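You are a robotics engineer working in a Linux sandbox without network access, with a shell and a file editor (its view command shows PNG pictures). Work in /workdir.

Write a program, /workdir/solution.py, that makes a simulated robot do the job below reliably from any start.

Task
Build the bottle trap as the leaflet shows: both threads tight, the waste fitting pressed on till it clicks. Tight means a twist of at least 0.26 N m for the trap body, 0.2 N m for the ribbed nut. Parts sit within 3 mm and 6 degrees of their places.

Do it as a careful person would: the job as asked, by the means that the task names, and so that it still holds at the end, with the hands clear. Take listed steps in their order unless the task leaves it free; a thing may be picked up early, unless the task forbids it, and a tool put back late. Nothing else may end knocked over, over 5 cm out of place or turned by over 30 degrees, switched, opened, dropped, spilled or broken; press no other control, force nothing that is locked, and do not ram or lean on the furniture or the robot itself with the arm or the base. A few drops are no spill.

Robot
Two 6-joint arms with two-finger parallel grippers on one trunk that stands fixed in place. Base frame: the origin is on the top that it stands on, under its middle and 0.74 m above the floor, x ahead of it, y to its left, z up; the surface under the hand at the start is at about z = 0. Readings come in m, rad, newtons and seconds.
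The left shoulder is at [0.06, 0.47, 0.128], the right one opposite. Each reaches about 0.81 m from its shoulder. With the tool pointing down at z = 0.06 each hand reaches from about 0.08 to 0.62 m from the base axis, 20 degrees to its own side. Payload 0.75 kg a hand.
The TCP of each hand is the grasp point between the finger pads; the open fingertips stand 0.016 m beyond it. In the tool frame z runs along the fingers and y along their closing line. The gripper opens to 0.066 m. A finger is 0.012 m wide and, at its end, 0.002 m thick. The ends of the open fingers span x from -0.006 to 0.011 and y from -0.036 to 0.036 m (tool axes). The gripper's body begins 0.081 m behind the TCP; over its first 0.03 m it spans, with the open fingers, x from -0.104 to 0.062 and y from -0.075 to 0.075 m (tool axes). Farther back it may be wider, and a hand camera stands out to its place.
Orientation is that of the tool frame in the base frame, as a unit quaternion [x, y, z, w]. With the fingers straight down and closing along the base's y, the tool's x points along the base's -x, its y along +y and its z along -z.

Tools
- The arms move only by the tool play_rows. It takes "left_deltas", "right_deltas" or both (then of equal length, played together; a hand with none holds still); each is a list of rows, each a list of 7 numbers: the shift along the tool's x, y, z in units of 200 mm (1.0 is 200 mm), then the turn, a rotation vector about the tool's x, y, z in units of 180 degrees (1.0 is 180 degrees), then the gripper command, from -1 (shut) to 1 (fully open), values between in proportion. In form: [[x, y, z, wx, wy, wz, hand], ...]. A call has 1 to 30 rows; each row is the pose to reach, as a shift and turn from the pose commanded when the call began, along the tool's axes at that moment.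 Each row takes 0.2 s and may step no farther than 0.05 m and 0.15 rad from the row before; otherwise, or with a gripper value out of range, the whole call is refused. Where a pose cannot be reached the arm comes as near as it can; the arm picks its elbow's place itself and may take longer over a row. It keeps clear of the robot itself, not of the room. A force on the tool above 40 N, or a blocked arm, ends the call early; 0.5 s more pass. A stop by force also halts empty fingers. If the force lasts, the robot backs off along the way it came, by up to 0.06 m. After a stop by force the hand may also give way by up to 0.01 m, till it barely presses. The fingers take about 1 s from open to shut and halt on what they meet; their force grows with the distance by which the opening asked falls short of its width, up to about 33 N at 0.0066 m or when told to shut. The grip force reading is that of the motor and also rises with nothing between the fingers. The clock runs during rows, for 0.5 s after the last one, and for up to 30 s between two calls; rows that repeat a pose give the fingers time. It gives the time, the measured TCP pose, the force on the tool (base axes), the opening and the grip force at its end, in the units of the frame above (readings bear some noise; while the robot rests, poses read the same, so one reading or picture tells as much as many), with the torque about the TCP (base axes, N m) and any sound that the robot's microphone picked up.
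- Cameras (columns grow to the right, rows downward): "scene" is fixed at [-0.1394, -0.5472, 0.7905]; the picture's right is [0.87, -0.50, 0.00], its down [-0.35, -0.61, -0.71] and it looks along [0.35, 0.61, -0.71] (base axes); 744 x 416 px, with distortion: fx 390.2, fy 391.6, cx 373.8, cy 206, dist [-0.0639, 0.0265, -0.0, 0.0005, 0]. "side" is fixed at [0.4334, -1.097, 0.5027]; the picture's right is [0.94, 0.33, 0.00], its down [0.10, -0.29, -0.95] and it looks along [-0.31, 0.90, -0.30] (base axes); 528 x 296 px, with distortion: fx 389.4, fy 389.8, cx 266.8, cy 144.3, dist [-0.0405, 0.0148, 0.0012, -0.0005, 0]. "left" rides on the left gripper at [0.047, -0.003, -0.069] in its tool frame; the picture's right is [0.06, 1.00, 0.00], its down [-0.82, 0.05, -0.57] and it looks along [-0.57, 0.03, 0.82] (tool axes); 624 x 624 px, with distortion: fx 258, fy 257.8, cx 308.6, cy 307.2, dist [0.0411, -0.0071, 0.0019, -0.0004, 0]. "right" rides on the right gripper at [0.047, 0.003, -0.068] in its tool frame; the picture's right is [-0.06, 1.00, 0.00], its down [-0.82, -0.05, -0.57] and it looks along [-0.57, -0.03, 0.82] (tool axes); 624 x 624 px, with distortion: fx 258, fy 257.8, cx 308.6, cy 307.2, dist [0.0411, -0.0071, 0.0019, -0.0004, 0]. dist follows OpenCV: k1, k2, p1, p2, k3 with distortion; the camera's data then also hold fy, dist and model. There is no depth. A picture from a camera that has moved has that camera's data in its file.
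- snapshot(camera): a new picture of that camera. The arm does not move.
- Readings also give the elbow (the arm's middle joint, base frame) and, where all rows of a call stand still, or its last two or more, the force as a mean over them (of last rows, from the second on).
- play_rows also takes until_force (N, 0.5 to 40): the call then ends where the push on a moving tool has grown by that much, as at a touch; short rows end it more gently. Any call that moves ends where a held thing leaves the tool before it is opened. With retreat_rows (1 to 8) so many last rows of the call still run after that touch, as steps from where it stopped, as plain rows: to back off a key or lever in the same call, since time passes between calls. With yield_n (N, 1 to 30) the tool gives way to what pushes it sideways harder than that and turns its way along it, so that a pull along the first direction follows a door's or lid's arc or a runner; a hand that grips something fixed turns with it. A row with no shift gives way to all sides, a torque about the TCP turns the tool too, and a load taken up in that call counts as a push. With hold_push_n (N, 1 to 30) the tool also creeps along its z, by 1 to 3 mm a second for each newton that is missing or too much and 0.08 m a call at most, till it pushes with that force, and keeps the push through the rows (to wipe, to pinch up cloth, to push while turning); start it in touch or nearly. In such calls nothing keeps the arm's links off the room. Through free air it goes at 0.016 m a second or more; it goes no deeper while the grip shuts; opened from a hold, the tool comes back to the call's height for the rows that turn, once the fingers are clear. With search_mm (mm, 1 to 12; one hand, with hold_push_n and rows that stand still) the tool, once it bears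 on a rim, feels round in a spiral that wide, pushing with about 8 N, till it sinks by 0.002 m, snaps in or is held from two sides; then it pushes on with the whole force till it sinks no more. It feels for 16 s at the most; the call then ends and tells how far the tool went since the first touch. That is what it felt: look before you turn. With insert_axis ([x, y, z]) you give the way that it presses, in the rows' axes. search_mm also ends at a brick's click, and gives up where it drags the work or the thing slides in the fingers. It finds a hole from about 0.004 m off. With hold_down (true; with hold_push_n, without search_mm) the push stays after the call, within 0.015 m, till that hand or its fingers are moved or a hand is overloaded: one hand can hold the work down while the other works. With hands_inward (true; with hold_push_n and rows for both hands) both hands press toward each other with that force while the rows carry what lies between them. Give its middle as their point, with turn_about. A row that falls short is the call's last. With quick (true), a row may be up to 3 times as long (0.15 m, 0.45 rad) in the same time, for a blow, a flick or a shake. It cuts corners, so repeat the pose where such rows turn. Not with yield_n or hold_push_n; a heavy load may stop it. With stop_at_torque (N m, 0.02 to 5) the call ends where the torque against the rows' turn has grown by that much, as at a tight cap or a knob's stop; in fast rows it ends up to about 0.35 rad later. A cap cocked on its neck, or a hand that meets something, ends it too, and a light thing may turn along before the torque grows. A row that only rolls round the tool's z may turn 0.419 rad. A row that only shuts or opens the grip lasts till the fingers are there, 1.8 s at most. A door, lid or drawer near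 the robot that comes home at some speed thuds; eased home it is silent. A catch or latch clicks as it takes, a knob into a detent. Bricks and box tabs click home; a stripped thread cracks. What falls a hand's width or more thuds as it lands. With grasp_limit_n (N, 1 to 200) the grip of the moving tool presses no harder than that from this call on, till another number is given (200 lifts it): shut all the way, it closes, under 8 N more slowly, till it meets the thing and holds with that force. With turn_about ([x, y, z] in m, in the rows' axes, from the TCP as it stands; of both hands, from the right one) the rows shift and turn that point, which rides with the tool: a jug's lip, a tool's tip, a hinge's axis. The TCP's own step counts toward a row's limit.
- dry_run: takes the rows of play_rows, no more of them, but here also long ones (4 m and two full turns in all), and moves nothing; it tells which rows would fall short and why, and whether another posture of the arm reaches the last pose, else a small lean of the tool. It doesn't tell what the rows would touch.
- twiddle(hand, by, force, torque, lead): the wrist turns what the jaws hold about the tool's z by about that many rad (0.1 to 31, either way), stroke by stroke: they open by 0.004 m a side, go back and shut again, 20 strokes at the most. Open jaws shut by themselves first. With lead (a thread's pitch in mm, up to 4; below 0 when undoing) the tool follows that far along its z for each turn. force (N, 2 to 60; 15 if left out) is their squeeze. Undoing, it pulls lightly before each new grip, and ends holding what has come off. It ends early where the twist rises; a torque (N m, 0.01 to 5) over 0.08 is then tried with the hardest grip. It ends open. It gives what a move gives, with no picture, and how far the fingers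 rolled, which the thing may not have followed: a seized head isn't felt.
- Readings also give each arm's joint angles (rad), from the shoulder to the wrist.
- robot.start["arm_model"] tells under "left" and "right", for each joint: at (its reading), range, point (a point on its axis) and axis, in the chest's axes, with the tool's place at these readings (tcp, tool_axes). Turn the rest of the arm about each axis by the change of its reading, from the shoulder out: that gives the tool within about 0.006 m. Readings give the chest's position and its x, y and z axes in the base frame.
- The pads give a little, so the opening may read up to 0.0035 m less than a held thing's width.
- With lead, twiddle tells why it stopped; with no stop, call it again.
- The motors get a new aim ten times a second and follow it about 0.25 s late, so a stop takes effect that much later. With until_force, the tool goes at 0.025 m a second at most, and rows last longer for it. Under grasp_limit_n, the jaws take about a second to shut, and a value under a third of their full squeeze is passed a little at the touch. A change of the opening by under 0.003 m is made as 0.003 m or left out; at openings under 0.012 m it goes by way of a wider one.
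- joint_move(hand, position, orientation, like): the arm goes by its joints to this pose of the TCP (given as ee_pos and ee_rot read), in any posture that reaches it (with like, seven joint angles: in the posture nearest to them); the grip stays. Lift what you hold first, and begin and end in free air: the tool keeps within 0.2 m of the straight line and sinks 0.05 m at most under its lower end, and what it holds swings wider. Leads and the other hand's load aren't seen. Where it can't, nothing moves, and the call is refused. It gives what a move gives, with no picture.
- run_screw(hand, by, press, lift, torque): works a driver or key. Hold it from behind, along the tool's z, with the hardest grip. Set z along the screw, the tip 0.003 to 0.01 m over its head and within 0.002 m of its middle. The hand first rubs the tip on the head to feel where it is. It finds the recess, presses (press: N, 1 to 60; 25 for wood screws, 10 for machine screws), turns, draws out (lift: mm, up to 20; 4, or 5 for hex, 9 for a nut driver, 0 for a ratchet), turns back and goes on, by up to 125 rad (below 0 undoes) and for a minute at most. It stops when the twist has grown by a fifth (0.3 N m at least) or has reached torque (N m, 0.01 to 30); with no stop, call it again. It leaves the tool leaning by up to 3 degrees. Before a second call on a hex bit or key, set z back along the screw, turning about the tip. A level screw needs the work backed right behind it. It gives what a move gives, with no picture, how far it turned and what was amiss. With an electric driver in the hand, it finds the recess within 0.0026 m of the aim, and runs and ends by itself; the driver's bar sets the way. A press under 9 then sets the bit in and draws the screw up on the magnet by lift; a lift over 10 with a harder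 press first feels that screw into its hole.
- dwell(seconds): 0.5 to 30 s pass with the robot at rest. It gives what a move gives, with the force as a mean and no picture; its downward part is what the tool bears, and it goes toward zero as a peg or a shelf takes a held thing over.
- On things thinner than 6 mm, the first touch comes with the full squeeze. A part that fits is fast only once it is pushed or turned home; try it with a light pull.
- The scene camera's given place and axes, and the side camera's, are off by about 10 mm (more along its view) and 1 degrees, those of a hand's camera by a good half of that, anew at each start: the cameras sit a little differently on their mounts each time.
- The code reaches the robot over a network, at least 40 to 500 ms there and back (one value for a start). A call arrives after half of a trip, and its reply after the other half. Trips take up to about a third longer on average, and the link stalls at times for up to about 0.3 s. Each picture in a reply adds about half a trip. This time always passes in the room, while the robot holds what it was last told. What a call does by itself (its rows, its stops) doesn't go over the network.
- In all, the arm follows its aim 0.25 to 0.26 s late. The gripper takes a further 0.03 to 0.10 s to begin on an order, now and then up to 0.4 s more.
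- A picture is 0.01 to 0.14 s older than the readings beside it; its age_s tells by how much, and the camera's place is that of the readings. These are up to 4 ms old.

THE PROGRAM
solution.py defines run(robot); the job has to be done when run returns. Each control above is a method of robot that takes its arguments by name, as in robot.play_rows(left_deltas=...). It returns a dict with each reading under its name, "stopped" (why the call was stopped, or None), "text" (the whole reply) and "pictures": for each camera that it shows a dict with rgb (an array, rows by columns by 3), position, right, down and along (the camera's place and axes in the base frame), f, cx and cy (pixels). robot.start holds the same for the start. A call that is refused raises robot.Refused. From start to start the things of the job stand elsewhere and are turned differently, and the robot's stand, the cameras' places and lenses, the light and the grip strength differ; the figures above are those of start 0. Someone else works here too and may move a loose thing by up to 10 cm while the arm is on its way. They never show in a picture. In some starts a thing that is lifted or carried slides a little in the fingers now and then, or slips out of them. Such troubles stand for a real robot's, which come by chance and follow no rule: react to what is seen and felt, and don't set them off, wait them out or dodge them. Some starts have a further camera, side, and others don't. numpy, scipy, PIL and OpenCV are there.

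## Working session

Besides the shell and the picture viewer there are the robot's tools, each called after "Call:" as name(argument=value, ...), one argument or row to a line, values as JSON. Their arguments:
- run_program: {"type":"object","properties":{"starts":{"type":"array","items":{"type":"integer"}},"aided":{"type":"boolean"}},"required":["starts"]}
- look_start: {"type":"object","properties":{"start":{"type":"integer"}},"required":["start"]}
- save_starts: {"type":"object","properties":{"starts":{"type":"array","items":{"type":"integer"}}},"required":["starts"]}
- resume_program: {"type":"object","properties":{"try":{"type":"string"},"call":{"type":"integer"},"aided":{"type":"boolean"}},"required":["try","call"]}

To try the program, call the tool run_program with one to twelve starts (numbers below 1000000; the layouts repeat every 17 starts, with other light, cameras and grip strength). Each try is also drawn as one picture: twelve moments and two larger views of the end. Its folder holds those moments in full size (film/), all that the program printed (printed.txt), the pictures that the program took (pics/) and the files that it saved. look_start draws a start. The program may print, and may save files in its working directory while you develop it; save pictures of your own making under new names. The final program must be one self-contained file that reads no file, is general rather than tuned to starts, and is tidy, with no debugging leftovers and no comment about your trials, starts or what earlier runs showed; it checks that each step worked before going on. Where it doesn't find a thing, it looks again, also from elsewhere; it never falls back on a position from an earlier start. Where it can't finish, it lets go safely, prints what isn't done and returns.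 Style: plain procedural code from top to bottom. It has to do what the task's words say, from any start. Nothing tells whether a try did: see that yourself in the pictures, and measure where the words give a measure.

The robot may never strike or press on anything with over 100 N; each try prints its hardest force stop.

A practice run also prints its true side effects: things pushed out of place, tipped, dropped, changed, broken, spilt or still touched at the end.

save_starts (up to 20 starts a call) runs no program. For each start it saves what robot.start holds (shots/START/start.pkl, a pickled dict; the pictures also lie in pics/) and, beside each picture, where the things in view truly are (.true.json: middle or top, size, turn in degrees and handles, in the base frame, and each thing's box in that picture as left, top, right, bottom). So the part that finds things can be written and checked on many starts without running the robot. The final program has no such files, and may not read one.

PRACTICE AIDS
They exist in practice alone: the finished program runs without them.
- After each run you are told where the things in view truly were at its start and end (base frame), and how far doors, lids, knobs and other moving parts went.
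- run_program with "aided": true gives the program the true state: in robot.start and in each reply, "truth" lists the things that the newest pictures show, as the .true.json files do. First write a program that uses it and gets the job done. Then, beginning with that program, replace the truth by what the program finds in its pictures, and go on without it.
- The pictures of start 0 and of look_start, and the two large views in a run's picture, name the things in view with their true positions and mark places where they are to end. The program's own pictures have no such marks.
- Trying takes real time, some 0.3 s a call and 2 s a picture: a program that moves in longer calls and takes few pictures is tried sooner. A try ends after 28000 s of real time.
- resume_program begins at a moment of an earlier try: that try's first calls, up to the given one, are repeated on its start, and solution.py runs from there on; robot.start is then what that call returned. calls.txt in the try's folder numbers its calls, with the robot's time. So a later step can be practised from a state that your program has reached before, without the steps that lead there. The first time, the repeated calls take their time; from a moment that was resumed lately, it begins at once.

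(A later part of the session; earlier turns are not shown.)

View /workdir/pics/a.png

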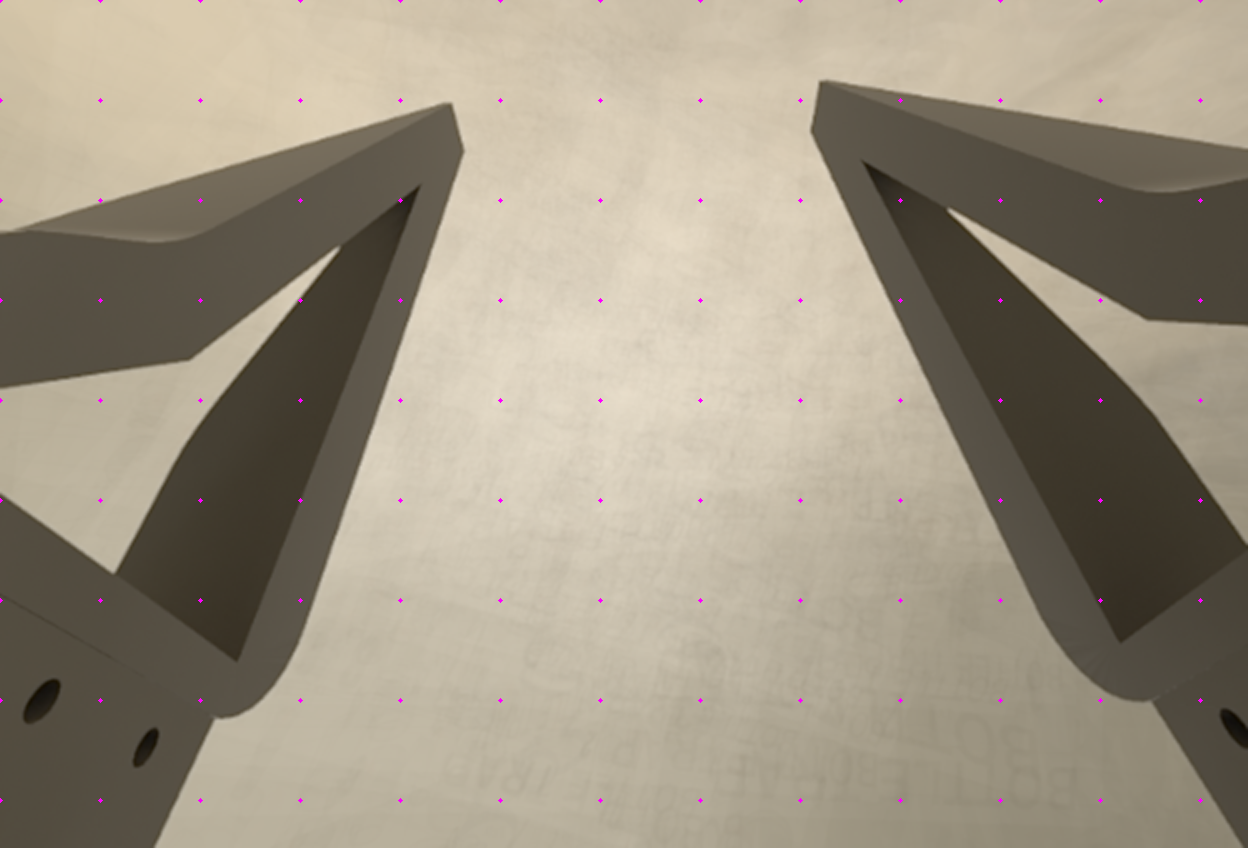

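```bash
cd /workdir; ls; ls dev runs; cat dev/lib1.py
```

```text
dev
pics
runs
shots
solution.py
start0
dev:
cal1.py
kin0.py
kin1.py
lib0.py
lib1.py
mean_12_left.npy
mean_12_right.npy
mean_1_left.npy
mean_1_right.npy
mont.py
plot.py
sfm.py
show.py
t1.py
t2.py
t3.py
t4.py
t5.py

runs:
002_start0
003_start1
004_start1
005_start1
005_start12
006_start1
006_start12
007_start1
008_start1
009_start1
009_start12
009_start7
010_start1
import numpy as np, cv2, pickle, time
from scipy.spatial.transform import Rotation as Rot
np.set_printoptions(precision=4,suppress=True,linewidth=200)
S={'grip':{'left':1,'right':1},'log':[]}
AX=np.array([[0,0,1],[0,1,0],[0,1,0],[0,0,1],[0,1,0],[0,0,1.]])
LINK=np.array([[0,0,0],[0.05955,0,0.3],[0,0,0.3],[0,0,0],[0,0,0],[0,0,0.1998]])
SH={'left':np.array([0.06,0.47,0.128]),'right':np.array([0.06,-0.47,0.128])}
OFFS={1:{'left':np.radians([-1.352,0.563,-0.311,1.873,-0.615,-1.202]),'right':np.radians([0.281,-0.008,0.214,-2.856,1.83,-0.014])},
      12:{'left':np.radians([0.505,-0.015,-0.204,-2.766,0.087,-0.754]),'right':np.radians([0.532,0.731,-0.335,-3.041,2.038,0.887])}}
OFF={}
def rv(w): return Rot.from_rotvec(w).as_matrix()
def lg(R): return Rot.from_matrix(R).as_rotvec()
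def fk(h,q):
    p=SH[h]; R=np.eye(3); P=[];A=[]
    for i in range(6):
        P.append(p); A.append(R@AX[i]); R=R@rv(AX[i]*q[i]); p=p+R@LINK[i]
    A=np.array(A)
    return p,R,np.r_[np.cross(A,p-np.array(P)).T,A.T]
def ik(h,p,R,q):
    q=np.array(q,float)
    for _ in range(40):
        c,Rc,J=fk(h,q); e=np.r_[p-c,lg(R@Rc.T)]
        if np.abs(e).max()<1e-6: break
        d=np.linalg.solve(J.T@J+1e-6*np.eye(6),J.T@e); q+=d/max(1,np.abs(d).max()/0.3)
    return q
def joints(h):
    r=S['r']
    q=np.array(r[h+'_joint angles'])[[0,1,3,4,5,6]]*([-1,1,1,-1,1,-1] if h=='left' else 1)
    c,Rc,J=fk(h,q)
    e=np.r_[r[h+'_ee_pos']-c,lg(Rot.from_quat(r[h+'_ee_rot']).as_matrix()@Rc.T)]
    W=np.array([1e4]*3+[1e3]*3)
    return q+np.linalg.lstsq(np.r_[J*W[:,None],np.eye(6)*2e3],np.r_[e*W,np.zeros(6)],rcond=None)[0]
def pose(h): return fk(h,joints(h)+OFF[h])[:2]
def down(yaw=0,pitch=0):
    return rv([0,0,np.radians(yaw)])@rv([0,-np.radians(pitch),0])@np.diag([-1,1,-1.])
def call(name,**kw):
    r=getattr(S['robot'],name)(**kw)
    if 'clock' in r: S['r']=r
    return r
def rep(h,tag=''):
    r=S['r']; p,R=pose(h)
    extra=[l for l in r['text'].split('\n') if not l.startswith(('left_','right_','chest','clock','left joints','right joints'))]
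    print(f"{r['clock']:.0f} {tag} {h} p",np.round(p*1000,1),'z',np.round(np.degrees(R[:2,2]),1),'q5',round(joints(h)[5],2),'F',r[h+'_force'],'T',r[h+'_wrist_torque'],'w',r[h+'_grip_width'],'g',r[h+'_gripper_force'],r['stopped'] or '',*extra)
def slack(q):
    xe=0.05955*np.cos(q[1])+0.3*np.sin(q[1]); xw=xe+0.3*np.sin(q[1]+q[2])
    g=7.4*xe+11.3*xw+0.7*np.sin(q[1]+q[2]+q[4])
    return np.array([0,-3.3-3.1*g,-6.5,0,0,0])*1e-3,np.array([2.7,7+2*abs(g),7.8,2.6,3.5,3.5])*1e-3
def play(h,aims,**kw):
    p0,R0,_=fk(h,S['aim'][h]); rows=[]
    for a in aims:
        p,R,_=fk(h,a); rows.append(list(R0.T@(p-p0)/0.2)+list(lg(R0.T@R)/np.pi)+[S['grip'][h]])
    r=call('play_rows',**{h+'_deltas':rows},**kw)
    S['aim'][h]=joints(h) if r['stopped'] else aims[-1]
    return r
def follow(h,qs,still=2,**kw):
    q=joints(h); sag,band=slack(q); s=np.clip((S['aim'][h]-q-sag)/band,-1.3,1.3); aims=[]
    big=np.abs(qs[-1]-q)
    for qk in qs:
        d=qk-q; mv=(np.abs(d)>0.3e-3)&(big>0.8e-3)
        edge=np.clip(0.75+big/0.04,0,1)
        s=np.where(mv&(s*np.sign(d)<edge),np.sign(d)*edge,s)
        s=np.where(big>0.02,np.clip(s,-1,1),s)
        sag,band=slack(qk); aims.append(qk+sag+s*band); q=qk
    return play(h,aims+aims[-1:]*still,**kw)
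def move(h,p,R,step=0.025,still=2,grip=None,turn=0.11,**kw):
    if grip is not None: S['grip'][h]=grip
    p0,R0=pose(h); w=lg(R0.T@R); p=np.array(p,float)
    n=int(max(np.linalg.norm(p-p0)/step,np.linalg.norm(w)/turn))+1
    N=min(n,30-still)
    qs=[]; qq=joints(h)+OFF[h]
    for k in range(1,N+1):
        qq=ik(h,p0+(p-p0)*k/n,R0@rv(w*k/n),qq); qs.append(qq-OFF[h])
    r=follow(h,qs,still,**kw)
    if N<n and not r['stopped']: return move(h,p,R,step,still,turn=turn,**kw)
    return r
def nudge(h,p,R):
    q=joints(h); c,Rc,J=fk(h,q+OFF[h]); e=np.r_[p-c,lg(R@Rc.T)]
    W=np.array([1,1,0.5,0.05,0.05,0.05]); C=np.array([0.02,1,0.03,0.02,0.02,0.02])
    d=np.linalg.lstsq(np.r_[J*W[:,None],np.diag(C)],np.r_[e*W,np.zeros(6)],rcond=None)[0]
    return follow(h,[q+d],2)
def go(h,p,R,tol=0.003,tries=10,**kw):
    p=np.array(p,float); E=[]
    r=move(h,p,R,**kw)
    for k in range(tries):
        c,Rc=pose(h); e=c-p; E.append(np.round(e*1000,1).tolist())
        if r['stopped']: rep(h,'STOP'); break
        if np.hypot(e[0],e[1])<tol and abs(e[2])<max(tol,0.001): break
        r=nudge(h,p,R) if np.linalg.norm(e)<0.004 else move(h,p,R)
    if S.get('verbose'): print('   go',h,p,E,np.round(np.degrees(lg(Rc@R.T)),1))
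    return r
def grip(h,g,n=3,**kw):
    S['grip'][h]=g
    r=call('play_rows',**{h+'_deltas':[[0,0,0,0,0,0,g]]*n},**kw); rep(h,'grip'); return r
def opening(w): return w/0.066*2-1
def snap(c,tag=''):
    r=call('snapshot',camera=c)
    S['log'].append(dict(tag=tag,h=c,pic=r['pictures'][c],r={k:v for k,v in S['r'].items() if k!='pictures'},truth=r.get('truth')))
    S['truth'].update({t['name']:t for t in r.get('truth',[])})
    return r
def tell(*names):
    snap('scene')
    for n in names:
        t=[v for k,v in S['truth'].items() if n in k and 'tray' not in k][0]; print('   TRUTH',t['name'],t['centre'],'yaw',t['yaw'],'tilt',t['tilt'],t['foot_top_z'],t['size'])
def T(n): return [v for k,v in S['truth'].items() if n in k and 'tray' not in k][0]
def begin(robot,start):
    S['robot']=robot; S['r']=robot.start; OFF.update(OFFS[start]); S['truth']={t['name']:t for t in robot.start['truth']}
    for h in SH: S['grip'][h]=float(np.clip(opening(robot.start[h+'_grip_width']),-1,1)) if robot.start[h+'_gripper_force']<0.8 else -1
    S['aim']={h:joints(h) for h in SH}
    for h in SH:
        if S['grip'][h]>0.98: S['grip'][h]=1
def end(): pickle.dump(S['log'],open('log.pkl','wb'))
def at(c,z): return np.array([c[0],c[1],z])
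```

```bash
cd /workdir; cat dev/cal1.py dev/mont.py dev/show.py; cat shots/1/pics/*scene*.true.json | head -80; ls shots/1 shots/1/pics
```

```text
from kin0 import *
import cv2, json
from PIL import Image
CAM={'left':np.r_[0.0467,-0.00255,-0.06855,np.radians([-28.06,-26.514,83.56])],'right':np.r_[0.0467,0.00255,-0.06855,np.radians([-26.83,-28.56,90.25])]}
X1={'left':np.r_[np.radians([-1.352,0.563,-0.311,1.873,-0.615,-1.202]),np.array([-1.709-0.2,-5.67,3.662])/1000,np.radians([-0.1,-0.204,-0.803])],
    'right':np.r_[np.radians([0.281,-0.008,0.214,-2.856,1.83,-0.014]),np.array([-3.673,-1.827-0.14,-5.896])/1000,np.radians([-0.201,0.311,0.1])]}
def ik(h,p,R,q):
    q=np.array(q,float)
    for _ in range(30):
        c,Rc,P,A=fk(h,q); J=np.r_[np.cross(A,c-P).T,A.T]
        d=np.linalg.solve(J,np.r_[p-c,Rot.from_matrix(R@Rc.T).as_rotvec()]); q+=d/max(1,np.abs(d).max()/0.4)
    return q
def loadpic(f):
    p=json.load(open(f[:-4]+'.json')); p['rgb']=np.array(Image.open(f).convert('RGB')); p['h']=f[:-4].split('_')[-1]; return p
def truecam(p,X=X1):
    h=p['h']; R=camR(p)@rv(CAM[h][3:]).T; t=np.array(p['position'])-R@CAM[h][:3]
    w=t-R[:,2]*0.2; a=np.arctan2(w[1]-(0.47 if h=='left' else -0.47),w[0]-0.06)
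    q=ik(h,t,R,[a,0.3,1.5,0,1.2,a-np.arctan2(-R[1,0],-R[0,0])])
    y=X[h]; t,R,_,_=fk(h,q+y[:6])
    return R@rv(y[9:12])@rv(CAM[h][3:]),t+R@(CAM[h][:3]+y[6:9]),R,t
def proj(p,R,t,X):
    D=p['dist']; Y=(X-t)@R
    z=np.maximum(Y[:,2],1e-3); x=Y[:,0]/z; y=Y[:,1]/z; r2=x*x+y*y; r2=np.minimum(r2,4)
    k=1+D[0]*r2+D[1]*r2*r2
    u=x*k+2*D[2]*x*y+D[3]*(r2+2*x*x); v=y*k+D[2]*(r2+2*y*y)+2*D[3]*x*y
    return np.c_[u*p['f']+p['cx'],v*p['fy']+p['cy']]
def sideview(p,c,zmax,res=0.1,half=40):
    R,t,_,_=truecam(p); d=np.r_[c[:2]-t[:2],0]; d/=np.linalg.norm(d); ex=np.array([d[1],-d[0],0])
    u,v=np.meshgrid(np.arange(-half,half,res),np.arange(zmax,-10,-res))
    P=np.r_[c[:2],0]+u.reshape(-1,1)*ex/1000+v.reshape(-1,1)*[0,0,0.001]
    m=proj(p,R,t,P).astype(np.float32).reshape(*u.shape,2)
    im=cv2.remap(p['rgb'],m[...,0],m[...,1],cv2.INTER_CUBIC)
    im=np.clip(im*1.3,0,255).astype(np.uint8)
    for z in range(0,int(zmax),10):
        y=int((zmax-z)/res); 
        for x in range(-half,half,5): cv2.circle(im,(int((x+half)/res),y),1,(255,0,255),-1)
        cv2.putText(im,str(z),(2,y),0,0.5,(255,255,0))
    print('cam dist',np.linalg.norm(c[:2]-t[:2]),'z',t[2])
    return im
if __name__=='__main__':
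    import glob
    from mont import mont
    f=sorted(glob.glob('../runs/004_start1/pics/*.png'))[4:]
    ims=[sideview(loadpic(f[0]),np.array([0.13,0.022]),60),sideview(loadpic(f[3]),np.array([0.199,-0.183]),60),sideview(loadpic(f[1]),np.array([0.173,0.246]),95),sideview(loadpic(f[2]),np.array([0.266,0.191]),140,0.14)]
    mont(ims,'../pics/a.png',2)
import sys
from PIL import Image, ImageDraw
def mont(files,out,cols=4,crop=None,size=None,rot=False):
    ims=[]
    for f in files:
        i=Image.open(f).convert('RGB') if isinstance(f,str) else Image.fromarray(f)
        if crop: i=i.crop(crop)
        if rot: i=i.rotate(180)
        if size: i=i.resize((size,int(size*i.size[1]/i.size[0])),Image.LANCZOS)
        if isinstance(f,str): ImageDraw.Draw(i).text((3,3),f.split('/')[-1],fill=(255,0,255))
        ims.append(i)
    w=max(i.size[0] for i in ims); h=max(i.size[1] for i in ims)
    rows=(len(ims)+cols-1)//cols
    W=Image.new('RGB',(w*cols,h*rows))
    for j,i in enumerate(ims): W.paste(i,((j%cols)*w,(j//cols)*h))
    W.save(out)
if __name__=='__main__':
    mont(sys.argv[4:],sys.argv[1],int(sys.argv[2]),size=int(sys.argv[3]))
import sys,glob,pickle,os
sys.path.insert(0,'/workdir/dev')
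from mont import mont
from PIL import Image, ImageDraw
import numpy as np
run=sorted(glob.glob('/workdir/runs/'+sys.argv[1]+'*'))[-1] if sys.argv[1]!='last' else sorted(glob.glob('/workdir/runs/*'))[-1]
f=[x for x in sorted(glob.glob(run+'/pics/*.png')) if not os.path.basename(x).startswith('000') and ('scene' not in x) and 'side' not in x]
sel=eval('np.array(f)['+(sys.argv[2] if len(sys.argv)>2 else ':')+']')
crop=eval(sys.argv[3]) if len(sys.argv)>3 else (130,110,490,470)
print(run,len(f))
mont([str(s) for s in sel],'/workdir/pics/a.png',min(4,len(sel)),crop=crop,size=int(sys.argv[4]) if len(sys.argv)>4 else 420,rot=True)
{"time_s": 0.0, "things": [{"name": "sediment cup", "centre": [0.13, 0.022, 0.024], "size": [0.056, 0.056, 0.048], "yaw": -118.0, "tilt": 0, "foot_top_z": [0.0, 0.048], "box": [354, 237, 379, 268]}, {"name": "sealing ring", "centre": [0.088, 0.196, 0.014], "size": [0.057, 0.057, 0.004], "yaw": -75.0, "tilt": 0, "foot_top_z": [0.012, 0.016], "box": [310, 211, 332, 226]}, {"name": "dip tube", "centre": [0.266, 0.191, 0.067], "size": [0.038, 0.038, 0.125], "yaw": 166.0, "tilt": 0, "foot_top_z": [0.004, 0.129], "box": [376, 160, 392, 207]}, {"name": "rubber washer", "centre": [0.072, -0.211, 0.015], "size": [0.039, 0.039, 0.006], "yaw": -75.0, "tilt": 0, "foot_top_z": [0.012, 0.018], "box": [383, 331, 404, 351]}, {"name": "waste strainer", "centre": [0.185, -0.273, 0.021], "size": [0.039, 0.039, 0.034], "yaw": -108.0, "tilt": 0, "foot_top_z": [0.004, 0.038], "box": [452, 332, 473, 355]}, {"name": "trap body", "centre": [0.173, 0.246, 0.043], "size": [0.084, 0.057, 0.078], "yaw": -75.0, "tilt": 0, "foot_top_z": [0.004, 0.082], "box": [329, 172, 358, 206]}, {"name": "ribbed nut", "centre": [0.103, -0.291, 0.017], "size": [0.049, 0.049, 0.026], "yaw": -75.0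, "tilt": 0, "foot_top_z": [0.004, 0.03], "box": [416, 351, 446, 384]}, {"name": "waste fitting", "centre": [0.199, -0.183, 0.027], "size": [0.058, 0.058, 0.046], "yaw": -75.0, "tilt": 0, "foot_top_z": [0.004, 0.05], "box": [428, 284, 458, 317]}, {"name": "waste parts tray", "centre": [0.151, -0.237, 0.007], "size": [0.2, 0.27, 0.013], "yaw": -75.0, "tilt": 0, "foot_top_z": [0.0, 0.013], "box": [350, 275, 497, 421]}, {"name": "trap leaflet", "centre": [0.481, -0.027, 0.133], "size": [0.42, 0.193, 0.265], "yaw": -92.0, "tilt": 0, "foot_top_z": [0.0, 0.265], "box": [424, 95, 605, 256]}]}shots/1:
pics
start.pkl

shots/1/pics:
000_left.json
000_left.png
000_left.true.json
000_right.json
000_right.png
000_right.true.json
000_scene.json
000_scene.png
000_scene.true.json
000_side.json
000_side.png
000_side.true.json
```

View /workdir/start0/pics/000_scene.png

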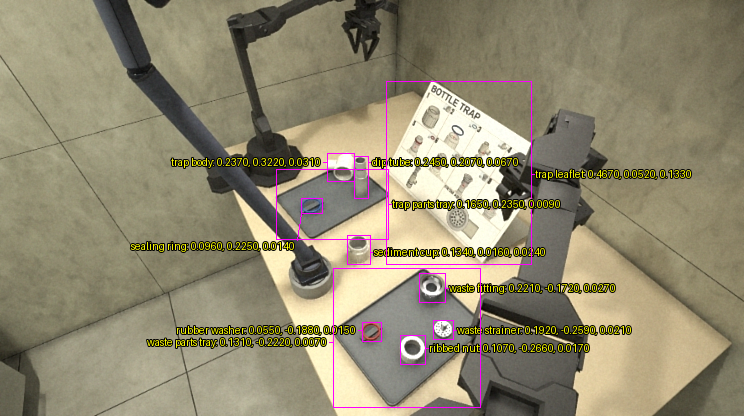

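```bash
cd /workdir; python3 dev/show.py 003 : "(0,0,624,624)" 480; ls runs/003_start1/pics | head -50; cat solution.py | tail -40
```

```text
/workdir/runs/003_start1 16
000_left.json
000_left.png
000_right.json
000_right.png
000_scene.json
000_scene.png
000_side.json
000_side.png
005_right.json
005_right.png
008_right.json
008_right.png
017_right.json
017_right.png
019_right.json
019_right.png
026_right.json
026_right.png
030_right.json
030_right.png
038_right.json
038_right.png
042_right.json
042_right.png
049_right.json
049_right.png
053_right.json
053_right.png
064_left.json
064_left.png
067_left.json
067_left.png
075_left.json
075_left.png
078_left.json
078_left.png
087_left.json
087_left.png
090_left.json
090_left.png
        r=nudge(h,p,R) if np.linalg.norm(e)<0.004 else move(h,p,R)
    if S.get('verbose'): print('   go',h,p,E,np.round(np.degrees(lg(Rc@R.T)),1))
    return r
def grip(h,g,n=3,**kw):
    S['grip'][h]=g
    r=call('play_rows',**{h+'_deltas':[[0,0,0,0,0,0,g]]*n},**kw); rep(h,'grip'); return r
def opening(w): return w/0.066*2-1
def snap(c,tag=''):
    r=call('snapshot',camera=c)
    S['log'].append(dict(tag=tag,h=c,pic=r['pictures'][c],r={k:v for k,v in S['r'].items() if k!='pictures'},truth=r.get('truth')))
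    S['truth'].update({t['name']:t for t in r.get('truth',[])})
    return r
def tell(*names):
    snap('scene')
    for n in names:
        t=[v for k,v in S['truth'].items() if n in k and 'tray' not in k][0]; print('   TRUTH',t['name'],t['centre'],'yaw',t['yaw'],'tilt',t['tilt'],t['foot_top_z'],t['size'])
def T(n): return [v for k,v in S['truth'].items() if n in k and 'tray' not in k][0]
def begin(robot,start):
    S['robot']=robot; S['r']=robot.start; OFF.update(OFFS[start]); S['truth']={t['name']:t for t in robot.start['truth']}
    for h in SH: S['grip'][h]=float(np.clip(opening(robot.start[h+'_grip_width']),-1,1)) if robot.start[h+'_gripper_force']<0.8 else -1
    S['aim']={h:joints(h) for h in SH}
    for h in SH:
        if S['grip'][h]>0.98: S['grip'][h]=1
def end(): pickle.dump(S['log'],open('log.pkl','wb'))
def at(c,z): return np.array([c[0],c[1],z])
def run(robot):
    begin(robot,1); S['verbose']=1
    h='left'; c=T('ring')['centre']; cup=T('cup')['centre']
    R=down(-165)
    go('right',[0.25,-0.2,0.2],down(60,20),0.01)
    go('right',[0.2,-0.07,0.08],down(120,45),0.01)
    go(h,at(c,0.22),down(-80),0.01); go(h,at(c,0.22),R,0.01); go(h,at(c,0.06),R,0.001); snap(h,'above ring')
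    go(h,at(c,0.025),R,0.001); rep(h); snap(h,'at ring')
    grip(h,opening(0.060)); snap(h); 
    grip(h,-1,grasp_limit_n=1); grip(h,-1); snap(h); tell('ring')
    go(h,at(c,0.04),R,0.003);go(h,at(c,0.09),R,0.003); rep(h); snap(h); tell('ring')
    R=down(-90)
    go(h,at(cup,0.09),R,0.001); snap(h); snap('right'); tell('ring')
    go(h,at(cup,0.072),R,0.0004); snap(h); snap('right'); tell('ring'); rep(h)
    end()
```

View /workdir/pics/a.png

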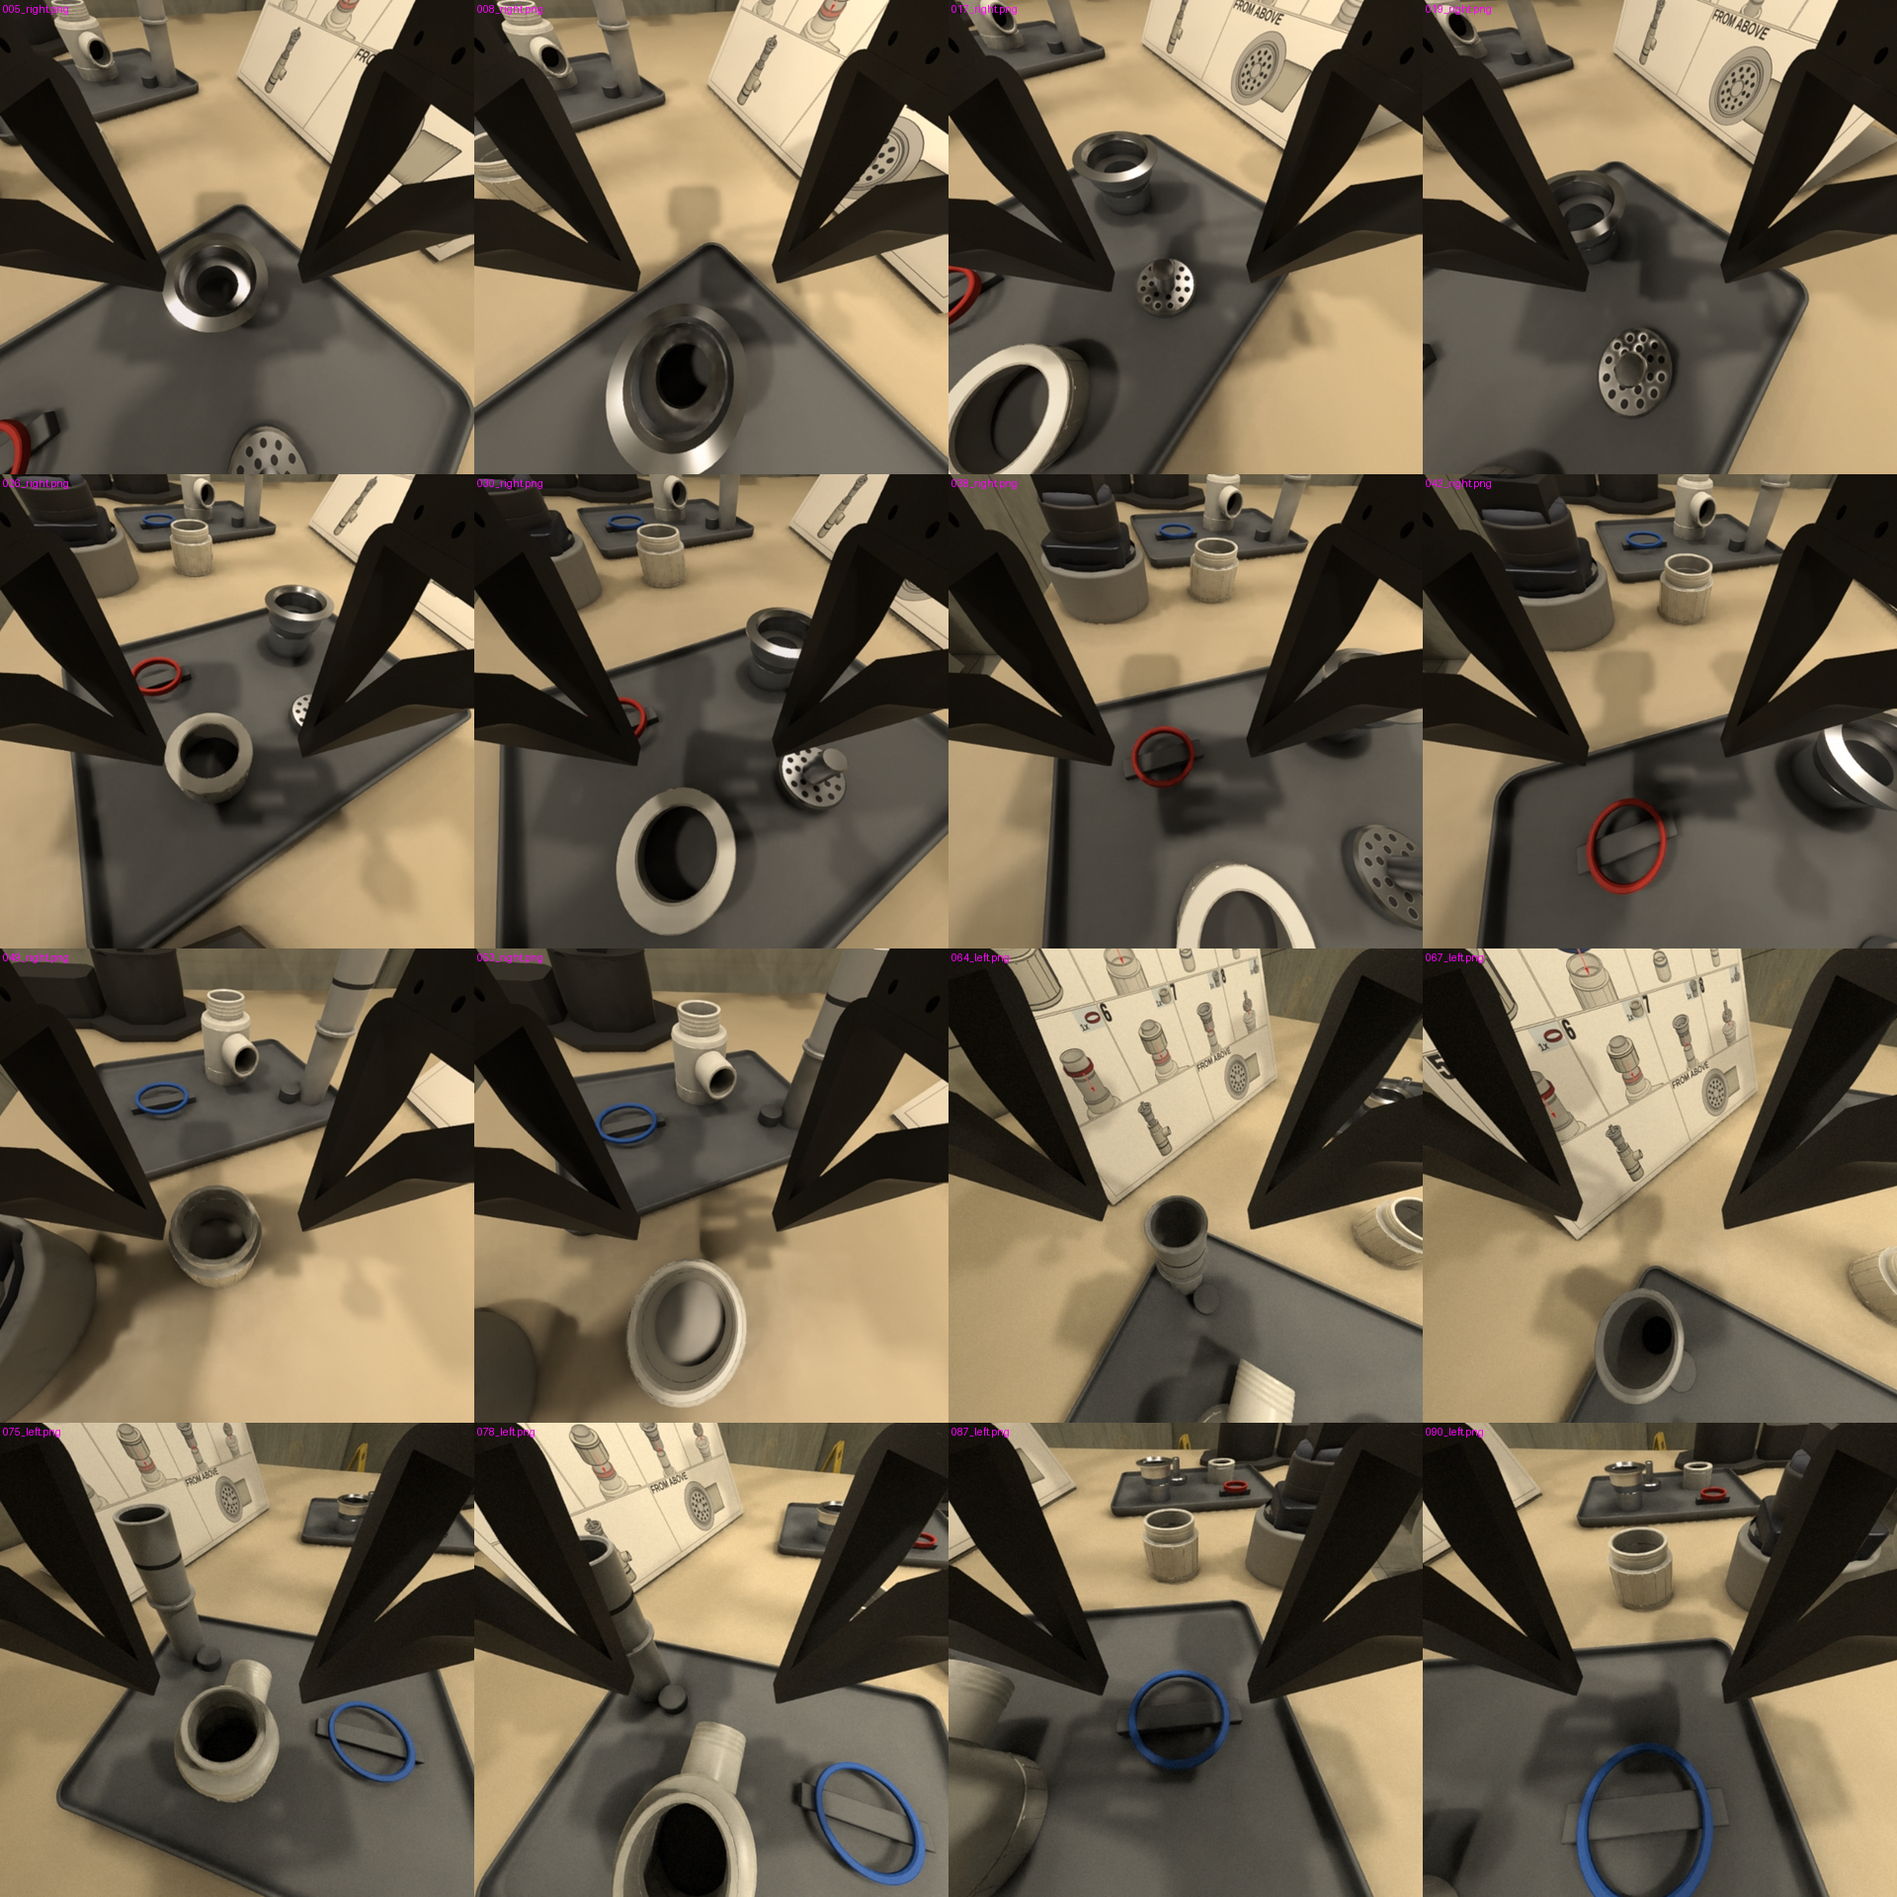

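```bash
cd /workdir; python3 - <<'E'
import pickle,numpy as np,json,glob
for s in range(17):
    d=pickle.load(open(f'shots/{s}/start.pkl','rb'))
    T={}
    for f in glob.glob(f'shots/{s}/pics/*.true.json'):
        for t in json.load(open(f))['things']: T[t['name']]=t
    g=lambda n:(T[n]['centre'][:2],T[n]['yaw'],T[n]['size'][:2]) if n in T else None
    print(s,np.round(d['left_ee_pos'],2),np.round(d['right_ee_pos'],2),g('trap parts tray'),g('waste parts tray'),g('sediment cup')[0] if g('sediment cup') else None,g('trap leaflet'))
E
```

```text
0 [0.4  0.47 0.29] [ 0.31 -0.29  0.3 ] ([0.165, 0.235], -82.0, [0.2, 0.27]) ([0.131, -0.222], -82.0, [0.2, 0.27]) [0.134, 0.016] ([0.467, 0.052], -86.0, [0.42, 0.193])
1 [0.4  0.47 0.3 ] [ 0.29 -0.3   0.3 ] None ([0.151, -0.237], -75.0, [0.2, 0.27]) [0.13, 0.022] ([0.481, -0.027], -92.0, [0.42, 0.193])
2 [0.4  0.47 0.2 ] [ 0.28 -0.35  0.34] ([0.15, 0.219], -62.0, [0.2, 0.27]) ([0.13, -0.224], -81.0, [0.2, 0.27]) [0.132, 0.015] None
3 [0.4  0.47 0.2 ] [ 0.27 -0.32  0.35] ([0.13, 0.201], -80.0, [0.2, 0.27]) ([0.134, -0.258], -92.0, [0.2, 0.27]) [0.106, -0.006] ([0.478, -0.049], -77.0, [0.42, 0.193])
4 [0.29 0.02 0.22] [ 0.34 -0.3   0.27] ([0.152, 0.212], -81.0, [0.2, 0.27]) ([0.147, -0.243], -98.0, [0.2, 0.27]) [0.113, -0.007] ([0.462, 0.017], -98.0, [0.42, 0.193])
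5 [0.35 0.05 0.22] [ 0.41 -0.38  0.26] ([0.11, 0.233], -84.0, [0.2, 0.27]) ([0.163, -0.229], -75.0, [0.2, 0.27]) [0.101, 0.011] ([0.482, 0.052], -77.0, [0.42, 0.193])
6 [0.25 0.37 0.33] [ 0.4  -0.47  0.2 ] ([0.104, -0.222], 98.0, [0.2, 0.27]) ([0.125, 0.267], 100.0, [0.2, 0.27]) [0.152, 0.042] None
7 [0.4  0.47 0.28] [ 0.33 -0.37  0.28] None ([0.158, -0.225], -102.0, [0.2, 0.27]) [0.102, 0.025] None
8 [0.35 0.39 0.25] [ 0.4  -0.47  0.2 ] ([0.147, -0.254], 64.0, [0.2, 0.27]) ([0.172, 0.274], 103.0, [0.2, 0.27]) [0.183, -0.007] None
9 [0.29 0.02 0.22] [ 0.3  -0.29  0.32] ([0.152, 0.263], -83.0, [0.2, 0.27]) ([0.132, -0.22], -84.0, [0.2, 0.27]) [0.109, 0.034] ([0.452, 0.113], -93.0, [0.42, 0.193])
10 [0.4  0.47 0.28] [ 0.36 -0.36  0.28] None ([0.135, -0.247], -91.0, [0.2, 0.27]) [0.1, 0.007] ([0.425, 0.081], -84.0, [0.42, 0.193])
11 [0.4  0.47 0.29] [ 0.35 -0.39  0.29] None ([0.141, -0.243], -95.0, [0.2, 0.27]) [0.129, 0.036] ([0.411, -0.08], -86.0, [0.42, 0.193])
12 [0.4  0.47 0.28] [ 0.34 -0.37  0.29] ([0.163, 0.262], -84.0, [0.2, 0.27]) ([0.099, -0.227], -97.0, [0.2, 0.27]) [0.13, 0.019] ([0.449, 0.012], -89.0, [0.42, 0.193])
13 [0.3  0.35 0.29] [ 0.29 -0.02  0.22] ([0.21, -0.255], 85.0, [0.2, 0.27]) ([0.15, 0.253], 87.0, [0.2, 0.27]) [0.191, 0.017] None
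14 [0.35 0.03 0.22] [ 0.3  -0.29  0.32] ([0.113, 0.239], -65.0, [0.2, 0.27]) ([0.106, -0.218], -80.0, [0.2, 0.27]) [0.108, 0.023] ([0.46, 0.03], -88.0, [0.42, 0.193])
15 [0.35 0.05 0.22] [ 0.33 -0.36  0.25] ([0.123, 0.249], -73.0, [0.2, 0.27]) ([0.125, -0.254], -102.0, [0.2, 0.27]) [0.12, 0.002] ([0.412, 0.055], -88.0, [0.42, 0.193])
16 [0.29 0.01 0.22] [ 0.34 -0.44  0.3 ] ([0.103, 0.243], -96.0, [0.2, 0.27]) ([0.111, -0.22], -88.0, [0.2, 0.27]) [0.128, 0.032] ([0.441, 0.082], -81.0, [0.42, 0.193])
```

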